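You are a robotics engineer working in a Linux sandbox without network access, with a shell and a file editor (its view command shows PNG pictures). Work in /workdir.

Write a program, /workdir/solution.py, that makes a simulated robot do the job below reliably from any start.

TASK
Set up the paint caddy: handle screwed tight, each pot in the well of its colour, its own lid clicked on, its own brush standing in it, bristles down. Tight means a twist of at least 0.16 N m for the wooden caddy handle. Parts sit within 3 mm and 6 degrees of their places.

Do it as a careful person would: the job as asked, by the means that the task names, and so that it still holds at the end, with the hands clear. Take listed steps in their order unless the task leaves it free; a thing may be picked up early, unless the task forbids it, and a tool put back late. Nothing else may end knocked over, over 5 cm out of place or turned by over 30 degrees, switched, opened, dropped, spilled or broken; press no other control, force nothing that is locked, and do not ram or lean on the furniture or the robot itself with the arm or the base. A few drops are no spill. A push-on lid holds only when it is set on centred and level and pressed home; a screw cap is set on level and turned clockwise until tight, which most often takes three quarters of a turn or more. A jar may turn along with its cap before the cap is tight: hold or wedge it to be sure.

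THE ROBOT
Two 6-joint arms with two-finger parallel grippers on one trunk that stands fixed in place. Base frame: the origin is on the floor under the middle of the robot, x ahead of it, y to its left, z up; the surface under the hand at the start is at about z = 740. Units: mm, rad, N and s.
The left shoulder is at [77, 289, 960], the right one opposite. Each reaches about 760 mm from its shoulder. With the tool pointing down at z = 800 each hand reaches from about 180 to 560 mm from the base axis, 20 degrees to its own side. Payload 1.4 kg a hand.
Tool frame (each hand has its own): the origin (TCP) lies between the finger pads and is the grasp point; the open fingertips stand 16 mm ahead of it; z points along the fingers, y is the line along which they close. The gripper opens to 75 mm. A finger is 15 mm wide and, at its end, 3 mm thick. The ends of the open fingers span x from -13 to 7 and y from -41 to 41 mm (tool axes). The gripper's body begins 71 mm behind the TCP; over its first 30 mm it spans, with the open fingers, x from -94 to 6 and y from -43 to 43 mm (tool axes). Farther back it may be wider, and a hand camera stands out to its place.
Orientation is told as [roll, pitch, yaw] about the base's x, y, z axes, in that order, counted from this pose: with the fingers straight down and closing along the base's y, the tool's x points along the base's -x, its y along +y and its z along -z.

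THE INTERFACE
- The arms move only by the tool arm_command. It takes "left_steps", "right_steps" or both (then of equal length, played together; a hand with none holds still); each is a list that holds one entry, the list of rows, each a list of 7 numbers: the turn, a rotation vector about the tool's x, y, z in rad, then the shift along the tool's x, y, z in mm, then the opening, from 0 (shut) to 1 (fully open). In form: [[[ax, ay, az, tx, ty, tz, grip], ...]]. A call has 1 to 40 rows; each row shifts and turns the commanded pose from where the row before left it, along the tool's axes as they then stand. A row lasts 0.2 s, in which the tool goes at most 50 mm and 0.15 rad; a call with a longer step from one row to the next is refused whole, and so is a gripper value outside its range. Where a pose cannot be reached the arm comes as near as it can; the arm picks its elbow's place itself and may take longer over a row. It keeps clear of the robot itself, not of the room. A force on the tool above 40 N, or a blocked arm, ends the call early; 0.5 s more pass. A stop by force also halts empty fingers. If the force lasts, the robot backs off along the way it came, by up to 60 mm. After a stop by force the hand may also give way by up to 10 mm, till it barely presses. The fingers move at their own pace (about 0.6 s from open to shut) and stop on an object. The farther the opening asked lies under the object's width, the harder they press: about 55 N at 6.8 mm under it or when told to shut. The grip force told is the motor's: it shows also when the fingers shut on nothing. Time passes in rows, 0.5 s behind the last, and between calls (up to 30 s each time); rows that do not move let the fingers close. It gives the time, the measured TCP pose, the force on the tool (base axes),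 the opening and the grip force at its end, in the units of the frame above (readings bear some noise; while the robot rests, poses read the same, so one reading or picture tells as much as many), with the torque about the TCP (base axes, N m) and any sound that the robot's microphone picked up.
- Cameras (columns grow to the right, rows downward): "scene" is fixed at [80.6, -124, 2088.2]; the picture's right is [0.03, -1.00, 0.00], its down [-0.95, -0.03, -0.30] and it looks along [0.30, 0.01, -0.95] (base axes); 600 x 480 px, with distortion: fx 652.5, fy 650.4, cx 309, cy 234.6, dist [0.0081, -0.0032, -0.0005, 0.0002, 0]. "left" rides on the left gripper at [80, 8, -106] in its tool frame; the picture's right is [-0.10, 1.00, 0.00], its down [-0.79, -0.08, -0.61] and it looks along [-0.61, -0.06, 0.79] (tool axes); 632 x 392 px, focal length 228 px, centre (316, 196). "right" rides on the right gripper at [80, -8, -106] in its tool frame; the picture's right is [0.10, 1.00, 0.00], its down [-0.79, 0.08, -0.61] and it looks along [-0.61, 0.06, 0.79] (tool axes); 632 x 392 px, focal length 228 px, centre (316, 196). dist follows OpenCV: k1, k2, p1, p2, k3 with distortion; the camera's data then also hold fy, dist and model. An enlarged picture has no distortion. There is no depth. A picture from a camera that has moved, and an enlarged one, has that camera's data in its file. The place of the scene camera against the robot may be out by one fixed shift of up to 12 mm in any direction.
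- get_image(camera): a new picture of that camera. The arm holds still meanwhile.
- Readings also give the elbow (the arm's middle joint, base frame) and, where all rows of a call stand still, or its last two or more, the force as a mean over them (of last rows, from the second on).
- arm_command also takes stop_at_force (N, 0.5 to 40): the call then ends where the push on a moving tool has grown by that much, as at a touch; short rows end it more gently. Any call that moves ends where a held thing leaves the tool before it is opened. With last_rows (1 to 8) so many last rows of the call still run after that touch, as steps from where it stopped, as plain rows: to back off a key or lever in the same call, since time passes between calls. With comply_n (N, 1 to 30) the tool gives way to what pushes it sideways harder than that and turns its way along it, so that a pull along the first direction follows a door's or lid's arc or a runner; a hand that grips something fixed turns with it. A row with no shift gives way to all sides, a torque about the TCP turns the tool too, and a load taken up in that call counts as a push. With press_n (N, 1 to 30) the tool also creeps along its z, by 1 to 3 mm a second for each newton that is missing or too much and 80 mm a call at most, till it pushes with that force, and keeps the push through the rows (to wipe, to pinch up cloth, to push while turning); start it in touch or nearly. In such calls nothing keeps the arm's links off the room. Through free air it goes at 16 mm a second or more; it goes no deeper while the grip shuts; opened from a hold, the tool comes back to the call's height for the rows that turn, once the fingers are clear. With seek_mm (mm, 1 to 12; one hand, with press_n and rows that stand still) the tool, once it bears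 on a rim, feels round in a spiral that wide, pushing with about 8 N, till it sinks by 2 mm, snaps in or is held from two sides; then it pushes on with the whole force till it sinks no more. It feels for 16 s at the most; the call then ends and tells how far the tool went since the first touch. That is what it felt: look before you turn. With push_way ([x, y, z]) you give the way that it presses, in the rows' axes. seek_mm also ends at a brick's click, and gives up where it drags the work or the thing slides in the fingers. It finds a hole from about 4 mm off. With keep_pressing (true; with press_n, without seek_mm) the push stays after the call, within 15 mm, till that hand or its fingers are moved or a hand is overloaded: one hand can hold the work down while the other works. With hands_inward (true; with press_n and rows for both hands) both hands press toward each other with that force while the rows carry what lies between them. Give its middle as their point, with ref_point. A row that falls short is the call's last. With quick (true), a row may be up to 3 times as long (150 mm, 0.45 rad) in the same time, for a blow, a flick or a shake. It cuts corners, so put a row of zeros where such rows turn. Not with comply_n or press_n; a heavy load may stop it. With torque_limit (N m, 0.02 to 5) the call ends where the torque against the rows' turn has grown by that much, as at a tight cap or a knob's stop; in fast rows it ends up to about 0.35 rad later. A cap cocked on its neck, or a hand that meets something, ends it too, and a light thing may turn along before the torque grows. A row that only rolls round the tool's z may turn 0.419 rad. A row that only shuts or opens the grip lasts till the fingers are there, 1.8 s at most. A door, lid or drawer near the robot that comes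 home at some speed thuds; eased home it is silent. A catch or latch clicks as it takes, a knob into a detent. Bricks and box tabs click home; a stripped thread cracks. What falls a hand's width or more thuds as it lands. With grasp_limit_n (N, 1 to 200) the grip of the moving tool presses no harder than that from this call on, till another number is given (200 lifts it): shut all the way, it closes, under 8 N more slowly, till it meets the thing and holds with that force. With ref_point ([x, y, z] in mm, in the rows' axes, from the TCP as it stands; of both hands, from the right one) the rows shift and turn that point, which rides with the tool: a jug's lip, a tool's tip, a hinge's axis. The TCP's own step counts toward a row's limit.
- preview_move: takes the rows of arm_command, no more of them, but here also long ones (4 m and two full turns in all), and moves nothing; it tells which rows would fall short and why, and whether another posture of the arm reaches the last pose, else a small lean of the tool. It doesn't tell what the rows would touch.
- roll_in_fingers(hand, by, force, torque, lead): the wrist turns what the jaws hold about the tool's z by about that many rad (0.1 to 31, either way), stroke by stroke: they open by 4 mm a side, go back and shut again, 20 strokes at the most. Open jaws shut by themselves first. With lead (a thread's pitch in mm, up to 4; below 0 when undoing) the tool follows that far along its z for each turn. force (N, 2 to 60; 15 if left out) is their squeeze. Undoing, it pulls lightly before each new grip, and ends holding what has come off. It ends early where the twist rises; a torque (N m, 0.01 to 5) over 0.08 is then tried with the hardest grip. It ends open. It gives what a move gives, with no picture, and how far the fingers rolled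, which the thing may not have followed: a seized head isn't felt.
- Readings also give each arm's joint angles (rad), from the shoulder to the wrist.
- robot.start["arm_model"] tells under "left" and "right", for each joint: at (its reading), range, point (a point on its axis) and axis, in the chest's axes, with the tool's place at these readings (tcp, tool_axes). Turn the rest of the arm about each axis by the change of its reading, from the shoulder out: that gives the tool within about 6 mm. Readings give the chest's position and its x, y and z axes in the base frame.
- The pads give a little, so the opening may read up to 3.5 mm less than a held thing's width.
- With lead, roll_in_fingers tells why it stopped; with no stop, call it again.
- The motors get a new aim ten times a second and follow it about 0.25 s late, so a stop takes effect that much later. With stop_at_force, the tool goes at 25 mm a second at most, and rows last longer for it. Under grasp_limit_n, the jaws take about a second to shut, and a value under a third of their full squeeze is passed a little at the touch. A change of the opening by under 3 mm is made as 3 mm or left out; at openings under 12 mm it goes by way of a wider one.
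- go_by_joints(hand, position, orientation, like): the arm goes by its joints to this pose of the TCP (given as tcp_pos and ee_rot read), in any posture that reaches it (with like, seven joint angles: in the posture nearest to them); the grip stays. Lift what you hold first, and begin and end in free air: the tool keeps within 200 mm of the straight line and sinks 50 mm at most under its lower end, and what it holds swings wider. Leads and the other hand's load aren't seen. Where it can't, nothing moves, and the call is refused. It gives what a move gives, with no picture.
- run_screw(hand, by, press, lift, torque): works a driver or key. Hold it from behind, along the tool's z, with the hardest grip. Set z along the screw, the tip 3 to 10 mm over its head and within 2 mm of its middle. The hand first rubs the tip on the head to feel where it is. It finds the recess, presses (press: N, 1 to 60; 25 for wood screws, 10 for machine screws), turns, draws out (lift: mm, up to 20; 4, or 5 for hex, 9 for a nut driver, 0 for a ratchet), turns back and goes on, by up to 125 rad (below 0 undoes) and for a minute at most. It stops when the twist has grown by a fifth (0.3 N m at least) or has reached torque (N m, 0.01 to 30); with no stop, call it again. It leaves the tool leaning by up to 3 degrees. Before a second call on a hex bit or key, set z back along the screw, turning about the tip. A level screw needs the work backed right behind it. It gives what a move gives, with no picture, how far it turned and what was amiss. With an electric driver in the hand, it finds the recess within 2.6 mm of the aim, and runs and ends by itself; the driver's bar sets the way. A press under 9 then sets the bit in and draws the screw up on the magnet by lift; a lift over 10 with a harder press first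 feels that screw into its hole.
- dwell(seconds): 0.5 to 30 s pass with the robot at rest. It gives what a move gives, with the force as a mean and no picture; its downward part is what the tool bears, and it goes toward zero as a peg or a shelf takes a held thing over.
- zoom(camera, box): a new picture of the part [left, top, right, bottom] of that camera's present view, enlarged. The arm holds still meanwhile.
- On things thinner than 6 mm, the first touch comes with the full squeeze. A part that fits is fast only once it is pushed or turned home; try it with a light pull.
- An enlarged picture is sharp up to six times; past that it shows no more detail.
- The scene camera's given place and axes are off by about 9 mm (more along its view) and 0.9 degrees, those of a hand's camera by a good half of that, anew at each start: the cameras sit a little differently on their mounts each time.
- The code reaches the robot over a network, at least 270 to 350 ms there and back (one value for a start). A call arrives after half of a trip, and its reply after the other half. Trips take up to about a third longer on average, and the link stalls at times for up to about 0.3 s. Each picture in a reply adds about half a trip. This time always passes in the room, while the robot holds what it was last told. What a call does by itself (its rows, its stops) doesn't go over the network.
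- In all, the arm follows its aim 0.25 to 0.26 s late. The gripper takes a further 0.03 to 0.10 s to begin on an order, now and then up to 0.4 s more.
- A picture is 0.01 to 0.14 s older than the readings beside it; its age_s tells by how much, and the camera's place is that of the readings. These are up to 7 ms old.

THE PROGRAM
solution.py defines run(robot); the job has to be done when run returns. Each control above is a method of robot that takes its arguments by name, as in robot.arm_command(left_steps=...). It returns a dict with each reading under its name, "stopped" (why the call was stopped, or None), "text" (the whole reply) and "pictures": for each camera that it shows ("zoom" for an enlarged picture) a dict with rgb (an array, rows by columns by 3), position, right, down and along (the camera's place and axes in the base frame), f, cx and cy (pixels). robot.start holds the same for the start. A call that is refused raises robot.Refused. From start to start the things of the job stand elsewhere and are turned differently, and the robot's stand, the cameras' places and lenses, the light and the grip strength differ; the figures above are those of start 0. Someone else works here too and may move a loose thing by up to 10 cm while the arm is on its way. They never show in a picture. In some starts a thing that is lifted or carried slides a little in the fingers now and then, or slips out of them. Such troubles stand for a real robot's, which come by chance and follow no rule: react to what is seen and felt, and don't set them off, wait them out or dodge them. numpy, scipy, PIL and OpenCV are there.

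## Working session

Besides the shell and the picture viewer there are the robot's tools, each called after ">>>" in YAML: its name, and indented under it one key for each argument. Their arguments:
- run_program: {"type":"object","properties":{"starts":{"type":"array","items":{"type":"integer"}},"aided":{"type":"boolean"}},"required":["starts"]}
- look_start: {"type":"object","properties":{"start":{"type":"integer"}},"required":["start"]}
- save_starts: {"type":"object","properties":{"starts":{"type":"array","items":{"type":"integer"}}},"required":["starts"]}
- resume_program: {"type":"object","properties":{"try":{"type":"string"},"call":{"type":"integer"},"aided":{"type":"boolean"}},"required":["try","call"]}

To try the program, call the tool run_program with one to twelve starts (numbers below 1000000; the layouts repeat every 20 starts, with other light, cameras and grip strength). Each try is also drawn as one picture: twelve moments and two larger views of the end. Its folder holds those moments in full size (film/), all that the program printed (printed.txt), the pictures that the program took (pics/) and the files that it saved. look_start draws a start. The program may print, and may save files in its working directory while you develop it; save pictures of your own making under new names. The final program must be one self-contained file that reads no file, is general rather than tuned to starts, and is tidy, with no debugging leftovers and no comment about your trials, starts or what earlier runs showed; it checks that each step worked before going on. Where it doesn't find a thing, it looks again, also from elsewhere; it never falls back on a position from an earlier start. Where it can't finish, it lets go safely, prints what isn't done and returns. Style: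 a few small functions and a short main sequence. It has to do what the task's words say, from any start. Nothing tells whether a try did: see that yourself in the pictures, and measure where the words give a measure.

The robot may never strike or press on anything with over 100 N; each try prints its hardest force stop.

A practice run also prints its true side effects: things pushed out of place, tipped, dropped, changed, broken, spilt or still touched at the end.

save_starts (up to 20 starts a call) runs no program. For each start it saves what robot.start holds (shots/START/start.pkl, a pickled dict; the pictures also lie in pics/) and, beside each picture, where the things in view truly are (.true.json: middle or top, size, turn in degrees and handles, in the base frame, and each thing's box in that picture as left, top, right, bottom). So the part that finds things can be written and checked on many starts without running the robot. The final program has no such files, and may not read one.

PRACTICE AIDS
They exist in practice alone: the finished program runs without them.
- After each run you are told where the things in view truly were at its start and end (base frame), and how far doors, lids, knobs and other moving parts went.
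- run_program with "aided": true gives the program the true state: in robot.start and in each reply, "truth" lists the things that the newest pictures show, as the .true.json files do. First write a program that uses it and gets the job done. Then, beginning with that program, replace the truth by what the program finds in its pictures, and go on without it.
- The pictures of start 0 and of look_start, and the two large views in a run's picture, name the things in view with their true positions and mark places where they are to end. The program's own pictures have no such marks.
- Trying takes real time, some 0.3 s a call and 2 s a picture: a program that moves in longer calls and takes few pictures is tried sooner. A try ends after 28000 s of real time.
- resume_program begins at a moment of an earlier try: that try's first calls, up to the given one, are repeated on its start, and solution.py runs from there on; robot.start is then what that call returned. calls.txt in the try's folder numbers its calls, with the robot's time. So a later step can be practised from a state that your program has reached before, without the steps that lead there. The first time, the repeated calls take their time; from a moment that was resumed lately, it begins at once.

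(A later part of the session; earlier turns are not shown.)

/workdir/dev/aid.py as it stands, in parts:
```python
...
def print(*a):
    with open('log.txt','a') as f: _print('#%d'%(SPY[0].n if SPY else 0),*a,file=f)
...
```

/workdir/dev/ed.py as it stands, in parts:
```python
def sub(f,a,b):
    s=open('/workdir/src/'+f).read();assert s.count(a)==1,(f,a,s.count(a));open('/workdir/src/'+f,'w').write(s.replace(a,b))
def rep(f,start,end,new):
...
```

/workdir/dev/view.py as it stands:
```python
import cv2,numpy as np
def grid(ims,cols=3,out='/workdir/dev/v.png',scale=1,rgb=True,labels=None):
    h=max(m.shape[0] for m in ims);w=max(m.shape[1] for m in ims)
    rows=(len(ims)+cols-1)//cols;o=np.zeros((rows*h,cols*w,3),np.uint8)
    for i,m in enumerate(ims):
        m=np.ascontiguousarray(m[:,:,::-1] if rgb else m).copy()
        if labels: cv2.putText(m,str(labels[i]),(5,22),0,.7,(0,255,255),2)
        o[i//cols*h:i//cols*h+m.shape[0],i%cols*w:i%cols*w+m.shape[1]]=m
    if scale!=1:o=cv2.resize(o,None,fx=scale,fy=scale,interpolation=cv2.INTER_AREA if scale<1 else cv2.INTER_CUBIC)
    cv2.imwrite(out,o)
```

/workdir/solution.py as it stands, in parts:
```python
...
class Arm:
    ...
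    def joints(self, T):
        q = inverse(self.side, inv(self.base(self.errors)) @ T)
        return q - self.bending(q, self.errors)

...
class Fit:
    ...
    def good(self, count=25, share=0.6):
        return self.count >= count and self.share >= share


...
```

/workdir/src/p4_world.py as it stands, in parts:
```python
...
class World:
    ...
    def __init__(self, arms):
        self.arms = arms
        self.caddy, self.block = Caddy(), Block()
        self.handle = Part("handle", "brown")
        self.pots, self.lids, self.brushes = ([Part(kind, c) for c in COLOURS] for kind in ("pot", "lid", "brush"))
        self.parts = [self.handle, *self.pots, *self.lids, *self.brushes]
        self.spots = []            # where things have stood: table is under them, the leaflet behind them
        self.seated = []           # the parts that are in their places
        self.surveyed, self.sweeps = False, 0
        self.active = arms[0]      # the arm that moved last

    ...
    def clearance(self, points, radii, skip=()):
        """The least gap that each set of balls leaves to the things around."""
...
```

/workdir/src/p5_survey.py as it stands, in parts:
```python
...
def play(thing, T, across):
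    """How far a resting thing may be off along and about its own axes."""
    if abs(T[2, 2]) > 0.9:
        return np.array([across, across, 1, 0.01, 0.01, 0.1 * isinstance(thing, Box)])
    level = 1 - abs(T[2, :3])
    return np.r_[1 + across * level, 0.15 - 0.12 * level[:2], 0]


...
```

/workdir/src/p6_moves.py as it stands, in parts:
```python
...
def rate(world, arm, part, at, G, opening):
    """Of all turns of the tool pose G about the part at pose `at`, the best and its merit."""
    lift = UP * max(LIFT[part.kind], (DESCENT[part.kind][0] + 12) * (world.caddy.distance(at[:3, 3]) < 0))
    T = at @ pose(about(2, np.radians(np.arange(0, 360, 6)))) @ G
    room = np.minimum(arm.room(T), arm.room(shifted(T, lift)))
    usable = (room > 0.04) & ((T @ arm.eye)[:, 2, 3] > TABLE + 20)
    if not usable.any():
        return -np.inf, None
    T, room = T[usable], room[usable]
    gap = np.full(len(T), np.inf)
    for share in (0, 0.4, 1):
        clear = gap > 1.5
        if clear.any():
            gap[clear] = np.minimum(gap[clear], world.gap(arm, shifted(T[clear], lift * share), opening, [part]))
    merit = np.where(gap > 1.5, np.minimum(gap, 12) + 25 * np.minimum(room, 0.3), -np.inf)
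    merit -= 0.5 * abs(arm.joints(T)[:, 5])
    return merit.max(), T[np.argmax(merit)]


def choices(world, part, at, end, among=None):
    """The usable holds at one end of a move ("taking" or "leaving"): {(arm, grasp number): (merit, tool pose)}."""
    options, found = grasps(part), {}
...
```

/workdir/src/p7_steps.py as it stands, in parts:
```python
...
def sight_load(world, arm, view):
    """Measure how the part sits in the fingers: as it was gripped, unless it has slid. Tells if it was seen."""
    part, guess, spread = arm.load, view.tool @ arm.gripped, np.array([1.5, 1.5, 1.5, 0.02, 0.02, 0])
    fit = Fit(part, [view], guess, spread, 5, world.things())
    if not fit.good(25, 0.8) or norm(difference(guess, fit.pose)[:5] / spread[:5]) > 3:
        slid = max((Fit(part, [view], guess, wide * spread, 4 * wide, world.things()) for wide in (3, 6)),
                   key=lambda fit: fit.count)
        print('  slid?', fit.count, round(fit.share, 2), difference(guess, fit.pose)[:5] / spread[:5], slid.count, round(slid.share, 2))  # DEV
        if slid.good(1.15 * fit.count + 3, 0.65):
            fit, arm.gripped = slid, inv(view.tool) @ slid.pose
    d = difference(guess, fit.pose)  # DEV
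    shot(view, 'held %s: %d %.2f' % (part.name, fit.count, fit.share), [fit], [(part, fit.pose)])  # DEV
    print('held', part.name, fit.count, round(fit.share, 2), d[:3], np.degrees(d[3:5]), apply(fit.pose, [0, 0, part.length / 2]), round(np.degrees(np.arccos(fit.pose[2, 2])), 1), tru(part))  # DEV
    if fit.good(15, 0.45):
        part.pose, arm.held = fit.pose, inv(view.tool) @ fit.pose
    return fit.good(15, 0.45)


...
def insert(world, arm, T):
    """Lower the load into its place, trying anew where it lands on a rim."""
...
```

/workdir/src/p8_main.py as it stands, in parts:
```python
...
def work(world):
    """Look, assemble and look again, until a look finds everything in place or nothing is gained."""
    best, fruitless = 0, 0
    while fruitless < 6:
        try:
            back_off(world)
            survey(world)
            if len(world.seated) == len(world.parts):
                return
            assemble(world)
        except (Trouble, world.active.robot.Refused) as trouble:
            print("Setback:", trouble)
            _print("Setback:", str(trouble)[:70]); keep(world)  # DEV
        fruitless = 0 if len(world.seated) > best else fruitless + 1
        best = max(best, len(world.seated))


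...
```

```bash
cd /workdir; ls runs | tail -12; d=$(ls -d runs/036_start76*); grep -n -E '^#(39[0-9]|40[0-9]|41[0-2]) ' $d/log.txt | cut -c1-220; ls $d | grep -E 'd(39|40)'; cat dev/show.py dev/brief.py
```

```text
030_start72
031_start66
032_start55
033_start55
034_start55
035_start55
036_start60
036_start63
036_start68
036_start69
036_start74
036_start76
142:#393 caddy 135 0.97 [-0.1 -0.2  0.6] [493.5  93.9 772.3] -93.9 ([496.0, 93.0, 764.0], -94.0, 0)
143:#393 CHECK yellow pot 53 1.0 [ 0.2 -0.5 -0.9] [ 0.  -0.2] ([505.0, 154.0, 779.0], -1.0, 0)
144:#393 ===== green pot left tilt 15.0 stop None
145:#395 see green pot 111 0.99 [-0.2  0.1 -1.8] [569.4 334.4 769.2] ([571.0, 333.0, 771.0], -52.0, 0)
146:#397 see green pot 112 1.0 [ 0.1 -0.1 -0. ] [569.4 334.3 769.1] ([571.0, 333.0, 771.0], -52.0, 0)
147:#399 at [ 0.6 -0.7  1.9] [ 0.6 -0.2  0.9]
148:#400 width 47.4
149:#402 held green pot 79 1.0 [1.  0.3 2.3] [ 0.2 -0.4] [568.5 332.7 811.5] 1.3 ([570.0, 331.0, 813.0], -52.0, 0)
150:#405   slid? 23 1.0 [ 1.1  0.3  1.2  0.1 -0.1] 23 1.0
151:#405 held green pot 23 1.0 [1.6 0.5 1.8] [ 0.1 -0.1] [493.   30.6 818.6] 1.0 ([495.0, 31.0, 820.0], -158.0, 2)
152:#405 caddy 66 1.0 [ 0.2  0.7 -0.7] [494.1  93.7 771.6] -94.0 ([496.0, 93.0, 764.0], -94.0, 0)
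153:#406    stray [-2.2  0.9 -0. ] [ 0. -0.  0.]
154:#408   slid? 0 0.0 [-0. -0.  0.  0. -0.] 0 0.0
155:#408 held green pot 0 0.0 [-0. -0.  0.] [ 0. -0.] [494.   33.2 802. ] 1.1 ([496.0, 32.0, 805.0], -158.0, 2)
156:#408 Setback: the green pot is not seen in the fingers
157:#412 held green pot 81 1.0 [1.9 0.5 0. ] [ 0.4 -1.2] [349.  321.  814.7] 0.9 ([351.0, 320.0, 816.0], -69.0, 1)
d393_caddy.jpg
d393_check_yellow_pot.jpg
d395_see_green_pot.jpg
d397_see_green_pot.jpg
d402_held_green_pot.jpg
d405_caddy.jpg
d405_held_green_pot.jpg
d408_held_green_pot.jpg
import sys,glob;sys.path.insert(0,'/workdir/dev')
from view import *
import argparse
a=argparse.ArgumentParser();a.add_argument('run');a.add_argument('ids',nargs='*');a.add_argument('-c',type=int,default=2);a.add_argument('-s',type=float,default=.8);a=a.parse_args()
d=glob.glob('/workdir/runs/'+a.run+'*')[0]
fs=[f for i in a.ids for f in sorted(glob.glob(d+('/d%03d_*'%int(i) if i.isdigit() else '/'+i)))] if a.ids else sorted(glob.glob(d+'/d*.jpg'))
grid([cv2.imread(f) for f in fs],a.c,rgb=False,scale=a.s)
import sys,glob,re
for d in sorted(glob.glob('/workdir/runs/'+sys.argv[1]+'*')):
    print('##',d.split('/')[-1]);row=[];cur=None
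    def flush():
        if cur: row.append('%s:%s'%(cur[0],cur[1]))
    for l in open(d+'/log.txt'):
        n,_,t=l.rstrip().partition(' ')
        if t.startswith('====='):
            flush();w=t.split();cur=[n+w[1][0]+w[2][0].upper()+w[3][0]+w[5][:-2]+('' if w[7]=='None' else '^'),'']
        elif cur and t.startswith('press'): cur[1]+='p'
        elif cur and t.startswith('nudge'): cur[1]+='n'+t.split()[-1]
        elif cur and t.startswith('  slid'): cur[1]+='s'
        elif cur and t.startswith('tight way'): cur[1]+='T'+t.split()[-1]
        elif t.startswith('Setback') or t.startswith('Giving') or ('!' in t and 'snap' not in t and 'stopped' not in t): flush();cur=None;row.append('\n   '+n+' '+t[:110]+'\n')
    flush();print(' '.join(row))
```

```bash
cd /workdir; python3 dev/show.py 036_start76 402 405 408 -c 2 -s 0.7
```

```text
(no output)
```

View /workdir/dev/v.png

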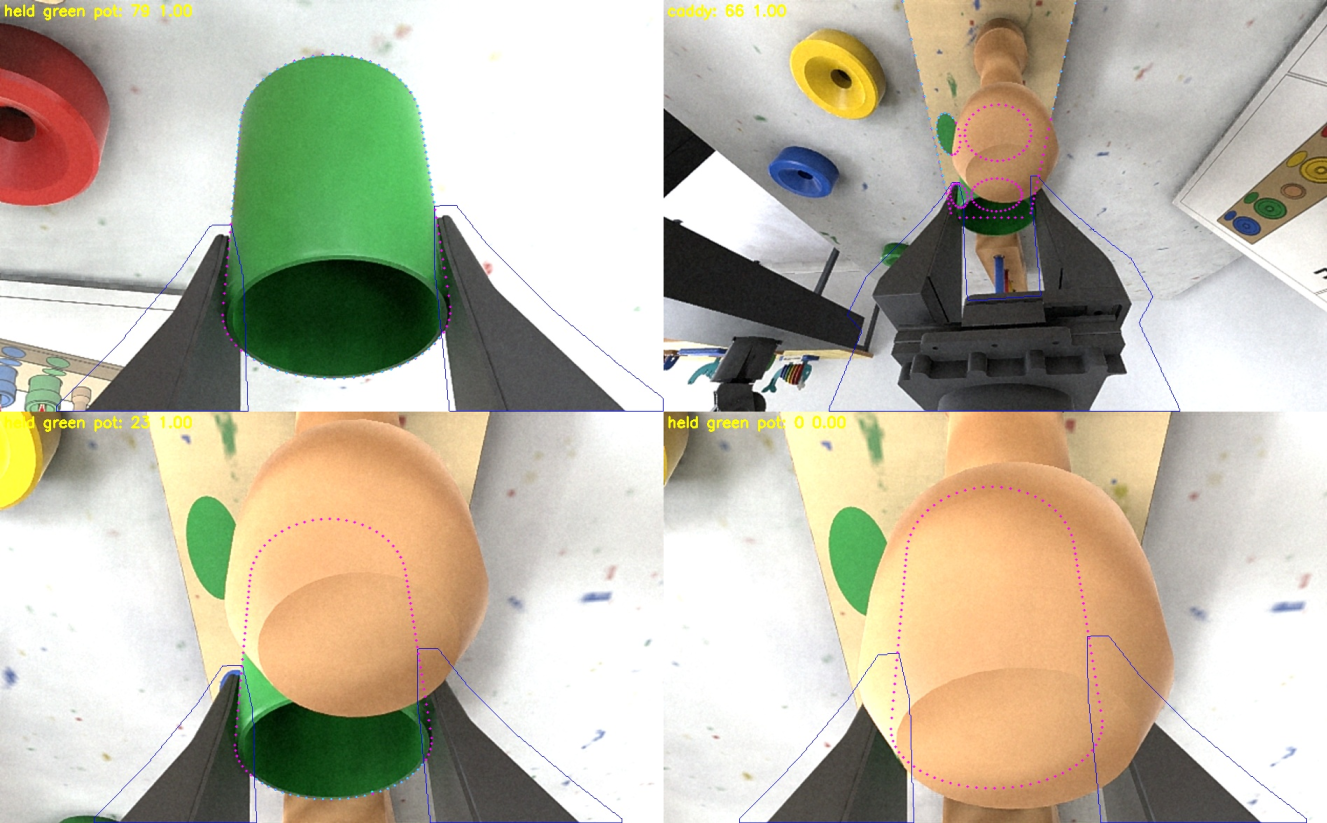

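```bash
cd /workdir; d=$(ls -d runs/036_start76*); awk -F'[# ]' '$2>=560 && $2<=800' $d/log.txt | grep -v -E 'seated|round' | cut -c1-200 | head -70; d=$(ls -d runs/036_start68*); awk -F'[# ]' '$2>=400 && $2<=412' $d/log.txt | cut -c1-200
```

```text
#560 click 20 [-1.   0.2 -2.2] [ 1.4 -0.3 17.8] 
#561    ! heard: snap
#561 click 24 [-0.1 -0.1 -3.7] [-2.   1.3 24.5] heard: snap
#566 caddy 193 0.88 [0.4 0.6 0.4] [493.9  93.2 772. ] -94.1 ([496.0, 93.0, 764.0], -94.0, 0)
#566 CHECK yellow lid 70 0.88 [ 1.  -0.2 -0.1] [0.2 0. ] ([506.0, 154.0, 811.0], -70.0, 0)
#566 ===== green lid right tilt 23.0 stop None
#571 see green lid 77 0.96 [-0.2 -0.4  0.4] [ 315.7 -213.5  751.4] ([318.0, -214.0, 751.0], 162.0, 0)
#573 see green lid 78 0.98 [ 0.4 -1.1 -0.2] [ 316.1 -214.7  751.2] ([318.0, -214.0, 751.0], 162.0, 0)
#575 at [0.2 0.1 0.8] [-0.   0.2  1.1]
#576 width 54.4
#578 held green lid 59 1.0 [-1.1  1.3 -0.3] [-0.3  0.3] [ 314.  -214.5  789.3] 0.4 ([316.0, -215.0, 789.0], 162.0, 1)
#579    STOPPED stopped in row 19 (right hand): the held thing left the tool; the commanded pose is now the measured one
#579    ! heard: thud
#579 Setback: a part slipped from the fingers
#625 locate brush block [(0.54, 497, 0.79), (0.44, 334, 0.56), (0.43, 306, 0.51), (0.35, 307, 0.52), (0.34, 281, 0.47)]
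#625   found brush block [ 497. -221.  788.] 1.0 ([497.0, -222.0, 764.0], -83.0, 0)
#625   found red brush [ 492.6 -197.4  822.2] 1.0 ([494.0, -200.0, 822.0], -83.0, 0)
#625   found yellow brush [ 498.9 -243.4  822.2] 1.0 ([500.0, -245.0, 822.0], -83.0, 0)
#625 locate green brush [(0.58, 390, 0.78), (0.21, 121, 0.21), (0.19, 109, 0.18), (0.17, 32, 0.08)]
#625   found green brush [ 505.1 -289.1  822.2] 1.0 ([506.0, -291.0, 822.0], -83.0, 0)
#625   found blue brush [ 486.2 -152.1  822.2] 1.0 ([489.0, -154.0, 822.0], -83.0, 0)
#625   found green lid [ 305.4 -175.9  751. ] -1.0 ([306.0, -177.0, 751.0], 106.0, 180)
#625   found blue lid [290.7 -17.5 751. ] 1.0 ([292.0, -19.0, 751.0], 25.0, 0)
#625 ===== green lid left tilt 45.0 stop [330.  111.  767.8]
#627 see green lid 76 0.95 [-0.  -0.   0.6] [ 305.4 -175.9  750.4] ([306.0, -177.0, 751.0], 106.0, 180)
#629 see green lid 76 0.95 [-0.4  0.7 -0.3] [ 305.  -176.6  750.6] ([306.0, -177.0, 751.0], 106.0, 180)
#631 at [0.4 0.3 0.9] [ 0.4 -0.2  0.6]
#632 width 54.7
#634 held green lid 53 1.0 [-0.5 -0.2 -2.9] [-0.1  0.4] [ 304.1 -176.1  791.1] 179.7 ([306.0, -177.0, 791.0], 105.0, 180)
#636 held green lid 52 1.0 [-0.3  0.1 -2.9] [-0.2  0.4] [329.4 102.2 808. ] 90.4 ([332.0, 102.0, 807.0], -179.0, 90)
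#639 set [ 0.4 -0.1  1. ] [-1.1 -0.3  2.2]
#643 see green lid 74 0.92 [ 0.3 -2.4  4.8] [334.2  95.1 766.7] ([336.0, 96.0, 767.0], -159.0, 97)
#643 ===== green lid right tilt 55.0 stop [330. 100. 740.]
#648 see green lid 43 0.55 [-1.9  1.8 -6.3] [332.8 101.4 766.2] ([336.0, 96.0, 767.0], -159.0, 97)
#648 Setback: the green lid is not where it was
#695 locate brush block [(0.55, 446, 0.77), (0.43, 340, 0.55), (0.42, 334, 0.54), (0.34, 337, 0.53), (0.33, 233, 0.42)]
#695   found brush block [ 497.1 -221.3  788. ] 1.0 ([497.0, -222.0, 764.0], -83.0, 0)
#695   found red brush [ 493.1 -197.7  822.2] 1.0 ([494.0, -200.0, 822.0], -83.0, 0)
#695   found yellow brush [ 498.9 -243.1  822.2] 1.0 ([500.0, -245.0, 822.0], -83.0, 0)
#695   found green brush [ 505.  -288.9  822.2] 1.0 ([506.0, -291.0, 822.0], -83.0, 0)
#695   found blue brush [ 487.4 -151.9  822.2] 1.0 ([489.0, -154.0, 822.0], -83.0, 0)
#695 locate green lid [(0.48, 115, 0.29), (0.14, 26, 0.07)]
#695   found blue lid [290.3 -17.6 751. ] 1.0 ([292.0, -19.0, 751.0], 25.0, 0)
#695 locate green lid [(0.48, 115, 0.29), (0.14, 26, 0.07)]
#695   found green lid [334.7  96.9 767.8] 0.0 ([336.0, 96.0, 767.0], -159.0, 97)
#695 ===== green lid right tilt 55.0 stop [330. 100. 740.]
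#697 see green lid 40 0.51 [-1.2  3.3 -6.4] [332.1 103.3 766.6] ([336.0, 96.0, 767.0], -159.0, 97)
#697 Setback: the green lid is not where it was
#745   found brush block [ 496.2 -220.7  788. ] 1.0 ([497.0, -222.0, 764.0], -83.0, 0)
#745   found red brush [ 493.5 -197.6  822.2] 1.0 ([494.0, -200.0, 822.0], -83.0, 0)
#745   found yellow brush [ 499.2 -243.4  822.2] 1.0 ([500.0, -245.0, 822.0], -83.0, 0)
#745   found green brush [ 504.9 -289.3  822.2] 1.0 ([506.0, -291.0, 822.0], -83.0, 0)
#745   found blue brush [ 488.  -151.6  822.2] 1.0 ([489.0, -154.0, 822.0], -83.0, 0)
#745 locate green lid [(0.46, 74, 0.19), (0.14, 53, 0.13)]
#745   found blue lid [290.3 -17.2 751. ] 1.0 ([292.0, -19.0, 751.0], 25.0, 0)
#745 locate green lid [(0.46, 74, 0.19), (0.14, 53, 0.13)]
#745   found green lid [334.6  97.1 767.8] -0.0 ([336.0, 96.0, 767.0], -159.0, 97)
#745 ===== green lid left tilt 53.0 stop [330. 100. 740.]
#747 see green lid 78 1.0 [-0.  -0.8  0.3] [333.9  97.4 768.7] ([336.0, 96.0, 767.0], -159.0, 97)
#749 see green lid 78 1.0 [-0.9 -0.1 -0.4] [333.7  97.  768.2] ([336.0, 96.0, 767.0], -159.0, 97)
#751 at [ 0.  -0.1  0.3] [0.3 0.7 0.8]
#752 width 54.4
#754 held green lid 45 1.0 [ 1.1 -0.4  0.2] [0.1 0.1] [333.   97.2 808.2] 82.7 ([335.0, 95.0, 808.0], -161.0, 97)
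#757 held green lid 44 1.0 [ 1.2 -0.4  0.1] [0.1 0.1] [329.9 101.3 790.7] 0.2 ([333.0, 101.0, 788.0], 72.0, 179)
#760 set [ 0.  -0.1  2.4] [ 0.8 -0.9  0.7]
#764 see green lid 64 1.0 [ 0.5 -0.8  1.8] [330.1  99.1 752.8] ([332.0, 99.0, 751.0], 72.0, 180)
#764 ===== green lid left tilt 38.0 stop [330.  111.  767.8]
#766 see green lid 64 1.0 [-0.9  0.4 -0.3] [329.3  98.7 751.3] ([332.0, 99.0, 751.0], 72.0, 180)
#768 see green lid 64 1.0 [ 0.2  0.2 -0.5] [329.5  98.5 751.8] ([332.0, 99.0, 751.0], 72.0, 180)
#770 at [ 0.2 -0.4  1.1] [-0.7  0.2  0.5]
#400 down 1 [-0.3 -0.4  1. ] [0.2 0.2 0.5]
#401 press [-0.  -0.1 -1.7] [-0.6 -0.5  5.4]
#406 caddy 184 0.99 [ 0.1 -0.2 -0.9] [ 575.7 -292.4  770.9] -90.9 ([560.0, -290.0, 764.0], -91.0, 0)
#406 CHECK red pot 66 1.0 [-0.1  0.9 -1. ] [1.  0.1] ([568.0, -153.0, 779.0], -58.0, 0)
#406 ===== yellow pot right tilt 52.0 stop None
#409 see yellow pot 99 0.88 [ 3.7 -0.2 -0.4] [569.7 186.9 770.6] ([553.0, 188.0, 771.0], -124.0, 0)
#411 see yellow pot 101 0.9 [-1.4  0.4  1.3] [568.7 187.5 771.9] ([553.0, 188.0, 771.0], -124.0, 0)
#411 Setback: no room to take the yellow pot
```

```bash
cd /workdir; python3 dev/show.py 036_start76 643 648 697 747 -c 2 -s 0.7
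```

```text
(no output)
```

View /workdir/dev/v.png

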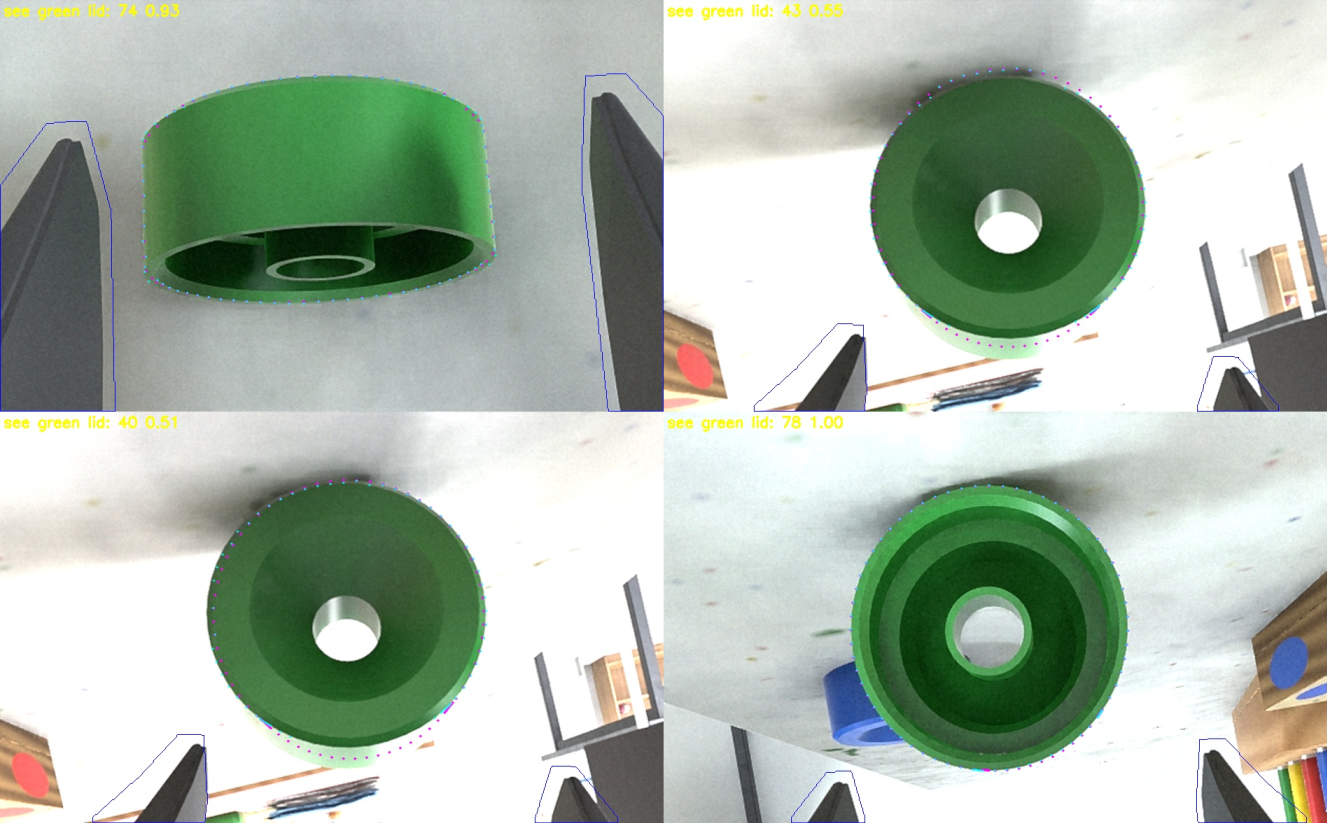

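```bash
cd /workdir; cp -r src src_old4; cat dev/ed.py; python3 - <<'E'
import sys;sys.path.insert(0,'dev')
from ed import *
help_=None
import re
def sub(f,a,b):
    p='/workdir/src/'+f;s=open(p).read();assert s.count(a)==1,(f,a,s.count(a));open(p,'w').write(s.replace(a,b))
sub('p6_moves.py','''    merit -= 0.5 * abs(arm.joints(T)[:, 5])
''','''    merit -= 0.5 * abs(arm.joints(T)[:, 5])
    sights = np.linspace((T @ arm.eye)[:, :3, 3], T[:, :3, 3], 8, axis=1)[:, 1:-2]
    merit += 0.4 * np.clip(world.clearance(sights, 8, [part]), -15, 0)
    for end in world.dead_ends:
        merit -= 3 * (norm((T - end)[:, :3, 3], axis=1) < 110) * (norm((T - end)[:, :3, :3], axis=(1, 2)) < 0.7)
''')
sub('p4_world.py','''        self.surveyed, self.sweeps''','''        self.dead_ends = []        # the tool poses at which a step failed
        self.surveyed, self.sweeps''')
sub('p8_main.py','''            print("Setback:", trouble)
''','''            print("Setback:", trouble)
            world.dead_ends.append(world.active.tool)
''')
sub('p7_steps.py','''    return fit.good(15, 0.45)
''','''    return fit.good(15, 0.45) or fit.visible < 20
''')
sub('p7_steps.py','Tells if it was seen."""','Tells if it is there."""')
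sub('p5_survey.py','''    return np.r_[1 + across * level, 0.15 - 0.12 * level[:2], 0]''','''    return np.r_[1 + across * level, 0.15 - (0.07 if thing.kind == "lid" else 0.12) * level[:2], 0]''')
E
cat > dev/final.sh <<'E'
#!/bin/bash
cd /workdir/src; cat p[0-9]_*.py | grep -v '# DEV' > ../solution.py; python3 -m py_compile ../solution.py
E
chmod +x dev/final.sh; dev/build.sh ../dev/aid.py
```

```text
def sub(f,a,b):
    s=open('/workdir/src/'+f).read();assert s.count(a)==1,(f,a,s.count(a));open('/workdir/src/'+f,'w').write(s.replace(a,b))
def rep(f,start,end,new):
    s=open('/workdir/src/'+f).read();a=s.index(start);b=s.index(end,a+1) if end else len(s);open('/workdir/src/'+f,'w').write(s[:a]+new+s[b:])
```

>>> run_program:
  starts: [81,84,85,86,87,90,93,97,98,99]
  aided: true

```text
start 81: the program ran to its end; ended at 1998 s after 795 calls; force stops 0; side effects: none; picture: runs/037_start81/film.png
truly, at the start (base frame, mm): paint caddy middle [441.0, 6.0, 764.0], turned -89.0 degrees; red paint pot middle [553.0, 100.0, 771.0], turned -47.0 degrees; red chubby brush middle [403.0, -336.0, 822.0], turned -58.0 degrees; yellow paint pot middle [648.0, 276.0, 771.0], turned -115.0 degrees; yellow chubby brush middle [428.0, -375.0, 822.0], turned -58.0 degrees; green paint pot middle [587.0, -15.0, 771.0], turned -4.0 degrees; green chubby brush middle [453.0, -413.0, 822.0], turned -58.0 degrees; blue paint pot middle [486.0, 324.0, 771.0], turned -165.0 degrees; blue chubby brush middle [379.0, -297.0, 822.0], turned -58.0 degrees; wooden caddy handle middle [570.0, -130.0, 757.0], turned 40.0 degrees; red funnel lid middle [301.0, -74.0, 751.0], turned -91.0 degrees; yellow funnel lid middle [321.0, 132.0, 751.0], turned 152.0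 degrees; green funnel lid middle [545.0, -286.0, 751.0], turned -156.0 degrees; blue funnel lid middle [317.0, 19.0, 751.0], turned -53.0 degrees; brush block middle [416.0, -355.0, 764.0], turned -58.0 degrees
truly, at the end (base frame, mm): paint caddy middle [441.0, 6.0, 764.0], turned -89.0 degrees; red paint pot middle [445.0, 143.0, 779.0], turned -48.0 degrees; red chubby brush middle [444.0, 142.0, 826.0], turned -33.0 degrees; yellow paint pot middle [446.0, 68.0, 779.0], turned 179.0 degrees; yellow chubby brush middle [447.0, 69.0, 827.0], turned 13.0 degrees; green paint pot middle [448.0, -56.0, 779.0], turned 68.0 degrees; green chubby brush middle [449.0, -55.0, 827.0], turned -4.0 degrees; blue paint pot middle [450.0, -131.0, 779.0], turned 130.0 degrees; blue chubby brush middle [451.0, -129.0, 826.0], turned -34.0 degrees; wooden caddy handle middle [447.0, 6.0, 827.0], turned 139.0 degrees; red funnel lid middle [445.0, 143.0, 811.0], turned -55.0 degrees; yellow funnel lid middle [446.0, 68.0, 811.0], turned 98.0 degrees; green funnel lid middle [448.0, -56.0, 811.0], turned -65.0 degrees; blue funnel lid middle [450.0, -131.0, 811.0], turned -81.0 degrees; brush block middle [416.0, -355.0, 764.0], turned -58.0 degrees
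Setback: the green pot is not where it was
Not done: []

start 84: the program ran to its end; ended at 1650 s after 704 calls; force stops 0; side effects: none; picture: runs/037_start84/film.png
truly, at the start (base frame, mm): paint caddy middle [480.0, 0.0, 764.0], turned -90.0 degrees; red paint pot middle [506.0, 296.0, 771.0], turned 59.0 degrees; red chubby brush middle [456.0, -319.0, 822.0], turned -88.0 degrees; yellow paint pot middle [269.0, 166.0, 771.0], turned -125.0 degrees; yellow chubby brush middle [458.0, -365.0, 822.0], turned -88.0 degrees; green paint pot middle [395.0, 453.0, 771.0], turned -49.0 degrees; green chubby brush middle [460.0, -411.0, 822.0], turned -88.0 degrees; blue paint pot middle [334.0, 256.0, 771.0], turned 93.0 degrees; blue chubby brush middle [455.0, -274.0, 822.0], turned -88.0 degrees; wooden caddy handle middle [592.0, 13.0, 757.0], turned -20.0 degrees; red funnel lid middle [409.0, 268.0, 751.0], turned 169.0 degrees; yellow funnel lid middle [612.0, 154.0, 751.0], turned 147.0 degrees; green funnel lid middle [354.0, -277.0, 751.0], turned -140.0 degrees; blue funnel lid middle [363.0, 126.0, 751.0], turned -127.0 degrees; brush block middle [457.0, -342.0, 764.0], turned -88.0 degrees
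truly, at the end (base frame, mm): paint caddy middle [480.0, 0.0, 764.0], turned -90.0 degrees; red paint pot middle [486.0, 136.0, 779.0], turned 33.0 degrees; red chubby brush middle [486.0, 136.0, 827.0], turned -46.0 degrees; yellow paint pot middle [486.0, 62.0, 779.0], turned -122.0 degrees; yellow chubby brush middle [487.0, 63.0, 827.0], turned -21.0 degrees; green paint pot middle [485.0, -62.0, 779.0], turned -19.0 degrees; green chubby brush middle [487.0, -62.0, 827.0], turned -40.0 degrees; blue paint pot middle [485.0, -137.0, 779.0], turned 51.0 degrees; blue chubby brush middle [487.0, -136.0, 827.0], turned -69.0 degrees; wooden caddy handle middle [486.0, 0.0, 827.0], turned -75.0 degrees; red funnel lid middle [486.0, 136.0, 811.0], turned 150.0 degrees; yellow funnel lid middle [486.0, 62.0, 811.0], turned 111.0 degrees; green funnel lid middle [485.0, -62.0, 811.0], turned -69.0 degrees; blue funnel lid middle [485.0, -137.0, 811.0], turned -170.0 degrees; brush block middle [457.0, -342.0, 764.0], turned -88.0 degrees
Not done: []

start 85: the program ran to its end; ended at 1834 s after 758 calls; force stops 0; side effects: none; picture: runs/037_start85/film.png
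truly, at the start (base frame, mm): paint caddy middle [471.0, 58.0, 764.0], turned 91.0 degrees; red paint pot middle [268.0, 303.0, 771.0], turned -165.0 degrees; red chubby brush middle [545.0, -282.0, 822.0], turned -83.0 degrees; yellow paint pot middle [597.0, 525.0, 771.0], turned -129.0 degrees; yellow chubby brush middle [551.0, -328.0, 822.0], turned -83.0 degrees; green paint pot middle [541.0, 395.0, 771.0], turned 57.0 degrees; green chubby brush middle [556.0, -373.0, 822.0], turned -83.0 degrees; blue paint pot middle [360.0, 160.0, 771.0], turned 112.0 degrees; blue chubby brush middle [539.0, -236.0, 822.0], turned -83.0 degrees; wooden caddy handle middle [342.0, -117.0, 757.0], turned -107.0 degrees; red funnel lid middle [633.0, -154.0, 751.0], turned 1.0 degrees; yellow funnel lid middle [425.0, 289.0, 751.0], turned 175.0 degrees; green funnel lid middle [435.0, -255.0, 751.0], turned -9.0 degrees; blue funnel lid middle [624.0, 167.0, 751.0], turned 104.0 degrees; brush block middle [548.0, -305.0, 764.0], turned -83.0 degrees
truly, at the end (base frame, mm): paint caddy middle [471.0, 57.0, 764.0], turned 92.0 degrees; red paint pot middle [468.0, -81.0, 779.0], turned 84.0 degrees; red chubby brush middle [468.0, -82.0, 827.0], turned -57.0 degrees; yellow paint pot middle [466.0, -5.0, 779.0], turned -143.0 degrees; yellow chubby brush middle [468.0, -5.0, 827.0], turned 2.0 degrees; green paint pot middle [463.0, 119.0, 779.0], turned -7.0 degrees; green chubby brush middle [462.0, 118.0, 826.0], turned -52.0 degrees; blue paint pot middle [461.0, 194.0, 779.0], turned 71.0 degrees; blue chubby brush middle [461.0, 195.0, 827.0], turned -60.0 degrees; wooden caddy handle middle [465.0, 56.0, 827.0], turned -28.0 degrees; red funnel lid middle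 [468.0, -81.0, 811.0], turned 26.0 degrees; yellow funnel lid middle [466.0, -5.0, 811.0], turned 116.0 degrees; green funnel lid middle [463.0, 119.0, 811.0], turned 5.0 degrees; blue funnel lid middle [461.0, 194.0, 811.0], turned 117.0 degrees
Setback: a part slipped from the fingers
Not done: []

start 86: the program ran to its end; ended at 2465 s after 1004 calls; force stops 0; side effects: none; picture: runs/037_start86/film.png
truly, at the start (base frame, mm): paint caddy middle [667.0, -200.0, 764.0], turned 93.0 degrees; red paint pot middle [392.0, 344.0, 771.0], turned 156.0 degrees; red chubby brush middle [455.0, -326.0, 822.0], turned -89.0 degrees; yellow paint pot middle [571.0, 241.0, 771.0], turned 22.0 degrees; green paint pot middle [608.0, 334.0, 771.0], turned -9.0 degrees; green chubby brush middle [457.0, -418.0, 822.0], turned -89.0 degrees; blue paint pot middle [543.0, 19.0, 771.0], turned 148.0 degrees; blue chubby brush middle [454.0, -280.0, 822.0], turned -89.0 degrees; wooden caddy handle middle [329.0, -241.0, 757.0], turned 123.0 degrees; red funnel lid middle [674.0, 129.0, 751.0], turned 85.0 degrees; yellow funnel lid middle [501.0, -84.0, 751.0], turned 98.0 degrees; green funnel lid middle [544.0, -179.0, 751.0], turned -41.0 degrees; blue funnel lid middle [380.0, 32.0, 751.0], turned 8.0 degrees; brush block middle [456.0, -349.0, 764.0], turned -89.0 degrees
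truly, at the end (base frame, mm): paint caddy middle [668.0, -201.0, 764.0], turned 93.0 degrees; red paint pot middle [669.0, -338.0, 779.0], turned 52.0 degrees; red chubby brush middle [455.0, -326.0, 822.0], turned -89.0 degrees; yellow paint pot middle [665.0, -263.0, 779.0], turned -96.0 degrees; yellow chubby brush middle [456.0, -372.0, 822.0], turned -89.0 degrees; green paint pot middle [660.0, -139.0, 779.0], turned -179.0 degrees; green chubby brush middle [457.0, -418.0, 822.0], turned -89.0 degrees; blue paint pot middle [656.0, -64.0, 779.0], turned 104.0 degrees; blue chubby brush middle [454.0, -280.0, 822.0], turned -89.0 degrees; wooden caddy handle middle [662.0, -201.0, 827.0], turned -72.0 degrees; red funnel lid middle [669.0, -338.0, 811.0], turned 4.0 degrees; yellow funnel lid middle [665.0, -263.0, 811.0], turned 112.0 degrees; green funnel lid middle [660.0, -139.0, 811.0], turned -56.0 degrees; blue funnel lid middle [345.0, -90.0, 767.0], turned -131.0 degrees; brush block middle [456.0, -349.0, 764.0], turned -89.0 degrees
Setback: there is no way to move the blue lid
Setback: the blue lid is not where it was
Setback: there is no way to move the blue lid
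Setback: the blue lid does not go in
Setback: the blue lid is not where it was
Setback: no room to take the blue lid
Setback: no room to take the blue lid
Not done: ['blue lid', 'red brush', 'yellow brush', 'green brush', 'blue brush']

start 87: the program did not end by itself; ended at 239 s after 98 calls; force stops 0; side effects: none; picture: runs/037_start87/film.png
truly, at the start (base frame, mm): paint caddy middle [459.0, -57.0, 764.0], turned -91.0 degrees; red paint pot middle [396.0, 249.0, 771.0], turned -36.0 degrees; red chubby brush middle [509.0, -369.0, 822.0], turned -107.0 degrees; yellow paint pot middle [531.0, 333.0, 771.0], turned -46.0 degrees; yellow chubby brush middle [496.0, -413.0, 822.0], turned -107.0 degrees; green paint pot middle [575.0, 46.0, 771.0], turned -127.0 degrees; green chubby brush middle [482.0, -457.0, 822.0], turned -107.0 degrees; blue paint pot middle [616.0, -66.0, 771.0], turned 147.0 degrees; blue chubby brush middle [522.0, -325.0, 822.0], turned -107.0 degrees; wooden caddy handle middle [652.0, -312.0, 757.0], turned 153.0 degrees; red funnel lid middle [589.0, -208.0, 751.0], turned 21.0 degrees; yellow funnel lid middle [299.0, 117.0, 751.0], turned 112.0 degrees; green funnel lid middle [351.0, -443.0, 751.0], turned -15.0 degrees; blue funnel lid middle [336.0, -90.0, 751.0], turned 164.0 degrees; brush block middle [502.0, -391.0, 764.0], turned -107.0 degrees
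truly, at the end (base frame, mm): paint caddy middle [459.0, -57.0, 764.0], turned -91.0 degrees; red paint pot middle [396.0, 249.0, 771.0], turned -36.0 degrees; red chubby brush middle [509.0, -369.0, 822.0], turned -107.0 degrees; yellow paint pot middle [531.0, 333.0, 771.0], turned -46.0 degrees; yellow chubby brush middle [496.0, -413.0, 822.0], turned -107.0 degrees; green paint pot middle [575.0, 46.0, 771.0], turned -127.0 degrees; green chubby brush middle [482.0, -457.0, 822.0], turned -107.0 degrees; blue paint pot middle [616.0, -66.0, 771.0], turned 147.0 degrees; blue chubby brush middle [522.0, -325.0, 822.0], turned -107.0 degrees; wooden caddy handle middle [652.0, -312.0, 757.0], turned 153.0 degrees; red funnel lid middle [589.0, -208.0, 751.0], turned 21.0 degrees; yellow funnel lid middle [299.0, 117.0, 751.0], turned 112.0 degrees; green funnel lid middle [351.0, -443.0, 751.0], turned -15.0 degrees; blue funnel lid middle [336.0, -90.0, 751.0], turned 164.0 degrees; brush block middle [502.0, -391.0, 764.0], turned -107.0 degrees

start 90: the program ran to its end; ended at 843 s after 319 calls; force stops 0; side effects: none; picture: runs/037_start90/film.png
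truly, at the start (base frame, mm): paint caddy middle [463.0, 111.0, 764.0], turned -85.0 degrees; red paint pot middle [494.0, 466.0, 771.0], turned -97.0 degrees; red chubby brush middle [498.0, -217.0, 822.0], turned -98.0 degrees; yellow paint pot middle [682.0, 419.0, 771.0], turned 130.0 degrees; yellow chubby brush middle [491.0, -263.0, 822.0], turned -98.0 degrees; green paint pot middle [349.0, 215.0, 771.0], turned -180.0 degrees; green chubby brush middle [485.0, -308.0, 822.0], turned -98.0 degrees; blue paint pot middle [587.0, 85.0, 771.0], turned -84.0 degrees; blue chubby brush middle [504.0, -172.0, 822.0], turned -98.0 degrees; wooden caddy handle middle [609.0, -238.0, 757.0], turned -35.0 degrees; red funnel lid middle [596.0, -32.0, 751.0], turned 135.0 degrees; yellow funnel lid middle [330.0, 328.0, 751.0], turned 63.0 degrees; green funnel lid middle [331.0, 107.0, 751.0], turned -112.0 degrees; blue funnel lid middle [597.0, 297.0, 751.0], turned -67.0 degrees; brush block middle [494.0, -240.0, 764.0], turned -98.0 degrees
truly, at the end (base frame, mm): paint caddy middle [463.0, 111.0, 764.0], turned -85.0 degrees; red paint pot middle [494.0, 466.0, 771.0], turned -97.0 degrees; red chubby brush middle [498.0, -217.0, 822.0], turned -98.0 degrees; yellow paint pot middle [682.0, 419.0, 771.0], turned 130.0 degrees; yellow chubby brush middle [491.0, -263.0, 822.0], turned -98.0 degrees; green paint pot middle [349.0, 215.0, 771.0], turned -180.0 degrees; green chubby brush middle [485.0, -308.0, 822.0], turned -98.0 degrees; blue paint pot middle [587.0, 85.0, 771.0], turned -84.0 degrees; blue chubby brush middle [504.0, -172.0, 822.0], turned -98.0 degrees; wooden caddy handle middle [609.0, -238.0, 757.0], turned -35.0 degrees; red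 funnel lid middle [596.0, -32.0, 751.0], turned 135.0 degrees; yellow funnel lid middle [330.0, 328.0, 751.0], turned 63.0 degrees; green funnel lid middle [331.0, 107.0, 751.0], turned -112.0 degrees; blue funnel lid middle [597.0, 297.0, 751.0], turned -67.0 degrees
Setback: there is no way to move the brown handle
Setback: there is no way to move the brown handle
Setback: there is no way to move the brown handle
Setback: there is no way to move the brown handle
Setback: there is no way to move the brown handle
Setback: there is no way to move the brown handle
Not done: ['brown handle', 'red pot', 'yellow pot', 'green pot', 'blue pot', 'red lid', 'yellow lid', 'green lid', 'blue lid', 'red brush', 'yellow brush', 'green brush', 'blue brush']

start 93: the program ran to its end; ended at 1666 s after 701 calls; force stops 0; side effects: none; picture: runs/037_start93/film.png
truly, at the start (base frame, mm): paint caddy middle [527.0, 79.0, 764.0], turned 122.0 degrees; red paint pot middle [279.0, 277.0, 771.0], turned -134.0 degrees; red chubby brush middle [546.0, -226.0, 822.0], turned -69.0 degrees; yellow paint pot middle [531.0, 411.0, 771.0], turned -8.0 degrees; yellow chubby brush middle [563.0, -270.0, 822.0], turned -69.0 degrees; green paint pot middle [654.0, 371.0, 771.0], turned -8.0 degrees; green chubby brush middle [579.0, -313.0, 822.0], turned -69.0 degrees; blue paint pot middle [336.0, 157.0, 771.0], turned -32.0 degrees; blue chubby brush middle [530.0, -183.0, 822.0], turned -69.0 degrees; wooden caddy handle middle [440.0, -153.0, 757.0], turned -111.0 degrees; red funnel lid middle [347.0, -237.0, 751.0], turned -159.0 degrees; yellow funnel lid middle [331.0, 397.0, 751.0], turned 131.0 degrees; green funnel lid middle [290.0, -112.0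, 751.0], turned 116.0 degrees; blue funnel lid middle [313.0, 8.0, 751.0], turned -170.0 degrees; brush block middle [555.0, -248.0, 764.0], turned -69.0 degrees
truly, at the end (base frame, mm): paint caddy middle [528.0, 77.0, 764.0], turned 122.0 degrees; red paint pot middle [595.0, -42.0, 779.0], turned -176.0 degrees; red chubby brush middle [598.0, -41.0, 826.0], turned -51.0 degrees; yellow paint pot middle [555.0, 22.0, 779.0], turned 97.0 degrees; yellow chubby brush middle [557.0, 23.0, 827.0], turned -29.0 degrees; green paint pot middle [489.0, 126.0, 779.0], turned -50.0 degrees; green chubby brush middle [489.0, 126.0, 827.0], turned -18.0 degrees; blue paint pot middle [450.0, 191.0, 779.0], turned -41.0 degrees; blue chubby brush middle [450.0, 191.0, 827.0], turned -29.0 degrees; wooden caddy handle middle [523.0, 74.0, 827.0], turned -18.0 degrees; red funnel lid middle [595.0, -42.0, 811.0], turned -121.0 degrees; yellow funnel lid middle [555.0, 22.0, 811.0], turned 63.0 degrees; green funnel lid middle [489.0, 126.0, 811.0], turned 124.0 degrees; blue funnel lid middle [450.0, 191.0, 811.0], turned -137.0 degrees
Not done: []

start 97: the program ran to its end; ended at 1721 s after 706 calls; force stops 0; side effects: none; picture: runs/037_start97/film.png
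truly, at the start (base frame, mm): paint caddy middle [482.0, 53.0, 764.0], turned -97.0 degrees; red paint pot middle [314.0, 218.0, 771.0], turned -5.0 degrees; red chubby brush middle [532.0, -223.0, 822.0], turned -96.0 degrees; yellow paint pot middle [575.0, 305.0, 771.0], turned 96.0 degrees; yellow chubby brush middle [527.0, -268.0, 822.0], turned -96.0 degrees; green paint pot middle [631.0, 79.0, 771.0], turned 150.0 degrees; green chubby brush middle [523.0, -314.0, 822.0], turned -96.0 degrees; blue paint pot middle [471.0, 333.0, 771.0], turned -34.0 degrees; blue chubby brush middle [536.0, -177.0, 822.0], turned -96.0 degrees; wooden caddy handle middle [319.0, -280.0, 757.0], turned -83.0 degrees; red funnel lid middle [315.0, -3.0, 751.0], turned 123.0 degrees; yellow funnel lid middle [358.0, 329.0, 751.0], turned 32.0 degrees; green funnel lid middle [406.0, -229.0, 751.0], turned 162.0 degrees; blue funnel lid middle [350.0, -103.0, 751.0], turned -133.0 degrees; brush block middle [530.0, -245.0, 764.0], turned -96.0 degrees
truly, at the end (base frame, mm): paint caddy middle [482.0, 53.0, 764.0], turned -98.0 degrees; red paint pot middle [506.0, 187.0, 779.0], turned 1.0 degrees; red chubby brush middle [507.0, 187.0, 826.0], turned -28.0 degrees; yellow paint pot middle [496.0, 114.0, 779.0], turned 16.0 degrees; yellow chubby brush middle [496.0, 114.0, 826.0], turned -41.0 degrees; green paint pot middle [479.0, -10.0, 779.0], turned -124.0 degrees; green chubby brush middle [479.0, -11.0, 827.0], turned -55.0 degrees; blue paint pot middle [471.0, -84.0, 779.0], turned -108.0 degrees; blue chubby brush middle [471.0, -85.0, 827.0], turned -82.0 degrees; wooden caddy handle middle [488.0, 52.0, 827.0], turned -95.0 degrees; red funnel lid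 middle [506.0, 187.0, 811.0], turned 159.0 degrees; yellow funnel lid middle [496.0, 114.0, 811.0], turned -47.0 degrees; green funnel lid middle [479.0, -10.0, 811.0], turned -135.0 degrees; blue funnel lid middle [471.0, -84.0, 811.0], turned -136.0 degrees
Not done: []

start 98: the program did not end by itself; ended at 230 s after 97 calls; force stops 0; side effects: none; picture: runs/037_start98/film.png
truly, at the start (base frame, mm): paint caddy middle [471.0, 99.0, 764.0], turned 91.0 degrees; red paint pot middle [429.0, 539.0, 771.0], turned -52.0 degrees; red chubby brush middle [513.0, -183.0, 822.0], turned -74.0 degrees; yellow paint pot middle [246.0, 167.0, 771.0], turned 78.0 degrees; yellow chubby brush middle [526.0, -227.0, 822.0], turned -74.0 degrees; green paint pot middle [554.0, 393.0, 771.0], turned -154.0 degrees; green chubby brush middle [539.0, -271.0, 822.0], turned -74.0 degrees; blue paint pot middle [430.0, 350.0, 771.0], turned -131.0 degrees; blue chubby brush middle [501.0, -138.0, 822.0], turned -74.0 degrees; wooden caddy handle middle [355.0, 82.0, 757.0], turned -118.0 degrees; red funnel lid middle [323.0, 287.0, 751.0], turned 125.0 degrees; yellow funnel lid middle [228.0, 312.0, 751.0], turned 71.0 degrees; green funnel lid middle [318.0, -117.0, 751.0], turned 172.0 degrees; blue funnel lid middle [573.0, 226.0, 751.0], turned 95.0 degrees; brush block middle [520.0, -205.0, 764.0], turned -74.0 degrees
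truly, at the end (base frame, mm): paint caddy middle [471.0, 99.0, 764.0], turned 91.0 degrees; red paint pot middle [429.0, 539.0, 771.0], turned -52.0 degrees; red chubby brush middle [513.0, -183.0, 822.0], turned -74.0 degrees; yellow paint pot middle [246.0, 167.0, 771.0], turned 78.0 degrees; yellow chubby brush middle [526.0, -227.0, 822.0], turned -74.0 degrees; green paint pot middle [554.0, 393.0, 771.0], turned -154.0 degrees; green chubby brush middle [539.0, -271.0, 822.0], turned -74.0 degrees; blue paint pot middle [430.0, 350.0, 771.0], turned -131.0 degrees; blue chubby brush middle [501.0, -138.0, 822.0], turned -74.0 degrees; wooden caddy handle middle [355.0, 82.0, 757.0], turned -118.0 degrees; red funnel lid middle [323.0, 287.0, 751.0], turned 125.0 degrees; yellow funnel lid middle [228.0, 312.0, 751.0], turned 71.0 degrees; green funnel lid middle [318.0, -117.0, 751.0], turned 172.0 degrees; blue funnel lid middle [573.0, 226.0, 751.0], turned 95.0 degrees

start 99: the program ran to its end; ended at 2052 s after 858 calls; force stops 0; side effects: none; picture: runs/037_start99/film.png
truly, at the start (base frame, mm): paint caddy middle [478.0, 46.0, 764.0], turned -104.0 degrees; red paint pot middle [389.0, 327.0, 771.0], turned 141.0 degrees; red chubby brush middle [488.0, -260.0, 822.0], turned -84.0 degrees; yellow paint pot middle [597.0, 394.0, 771.0], turned -5.0 degrees; yellow chubby brush middle [492.0, -306.0, 822.0], turned -84.0 degrees; green paint pot middle [366.0, 417.0, 771.0], turned -70.0 degrees; green chubby brush middle [497.0, -352.0, 822.0], turned -84.0 degrees; blue paint pot middle [249.0, 148.0, 771.0], turned 83.0 degrees; blue chubby brush middle [483.0, -214.0, 822.0], turned -84.0 degrees; wooden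 caddy handle middle [307.0, -193.0, 757.0], turned -6.0 degrees; red funnel lid middle [254.0, -93.0, 751.0], turned 111.0 degrees; yellow funnel lid middle [335.0, 38.0, 751.0], turned 116.0 degrees; green funnel lid middle [304.0, -297.0, 751.0], turned 136.0 degrees; blue funnel lid middle [256.0, 265.0, 751.0], turned -32.0 degrees; brush block middle [490.0, -283.0, 764.0], turned -84.0 degrees
truly, at the end (base frame, mm): paint caddy middle [478.0, 45.0, 764.0], turned -104.0 degrees; red paint pot middle [519.0, 177.0, 779.0], turned 120.0 degrees; red chubby brush middle [520.0, 177.0, 826.0], turned -58.0 degrees; yellow paint pot middle [500.0, 104.0, 779.0], turned -97.0 degrees; yellow chubby brush middle [502.0, 106.0, 826.0], turned 4.0 degrees; green paint pot middle [468.0, -16.0, 779.0], turned 131.0 degrees; green chubby brush middle [470.0, -16.0, 827.0], turned -45.0 degrees; blue paint pot middle [450.0, -89.0, 779.0], turned 55.0 degrees; blue chubby brush middle [452.0, -87.0, 827.0], turned -69.0 degrees; wooden caddy handle middle [484.0, 44.0, 827.0], turned 91.0 degrees; red funnel lid middle [519.0, 177.0, 811.0], turned 163.0 degrees; yellow funnel lid middle [500.0, 104.0, 811.0], turned 71.0 degrees; green funnel lid middle [468.0, -16.0, 811.0], turned -124.0 degrees; blue funnel lid middle [450.0, -89.0, 811.0], turned 13.0 degrees; brush block middle [490.0, -283.0, 764.0], turned -84.0 degrees
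Setback: the brown handle is not where it was
Setback: the fingers did not get around the brown handle
Not done: []
```

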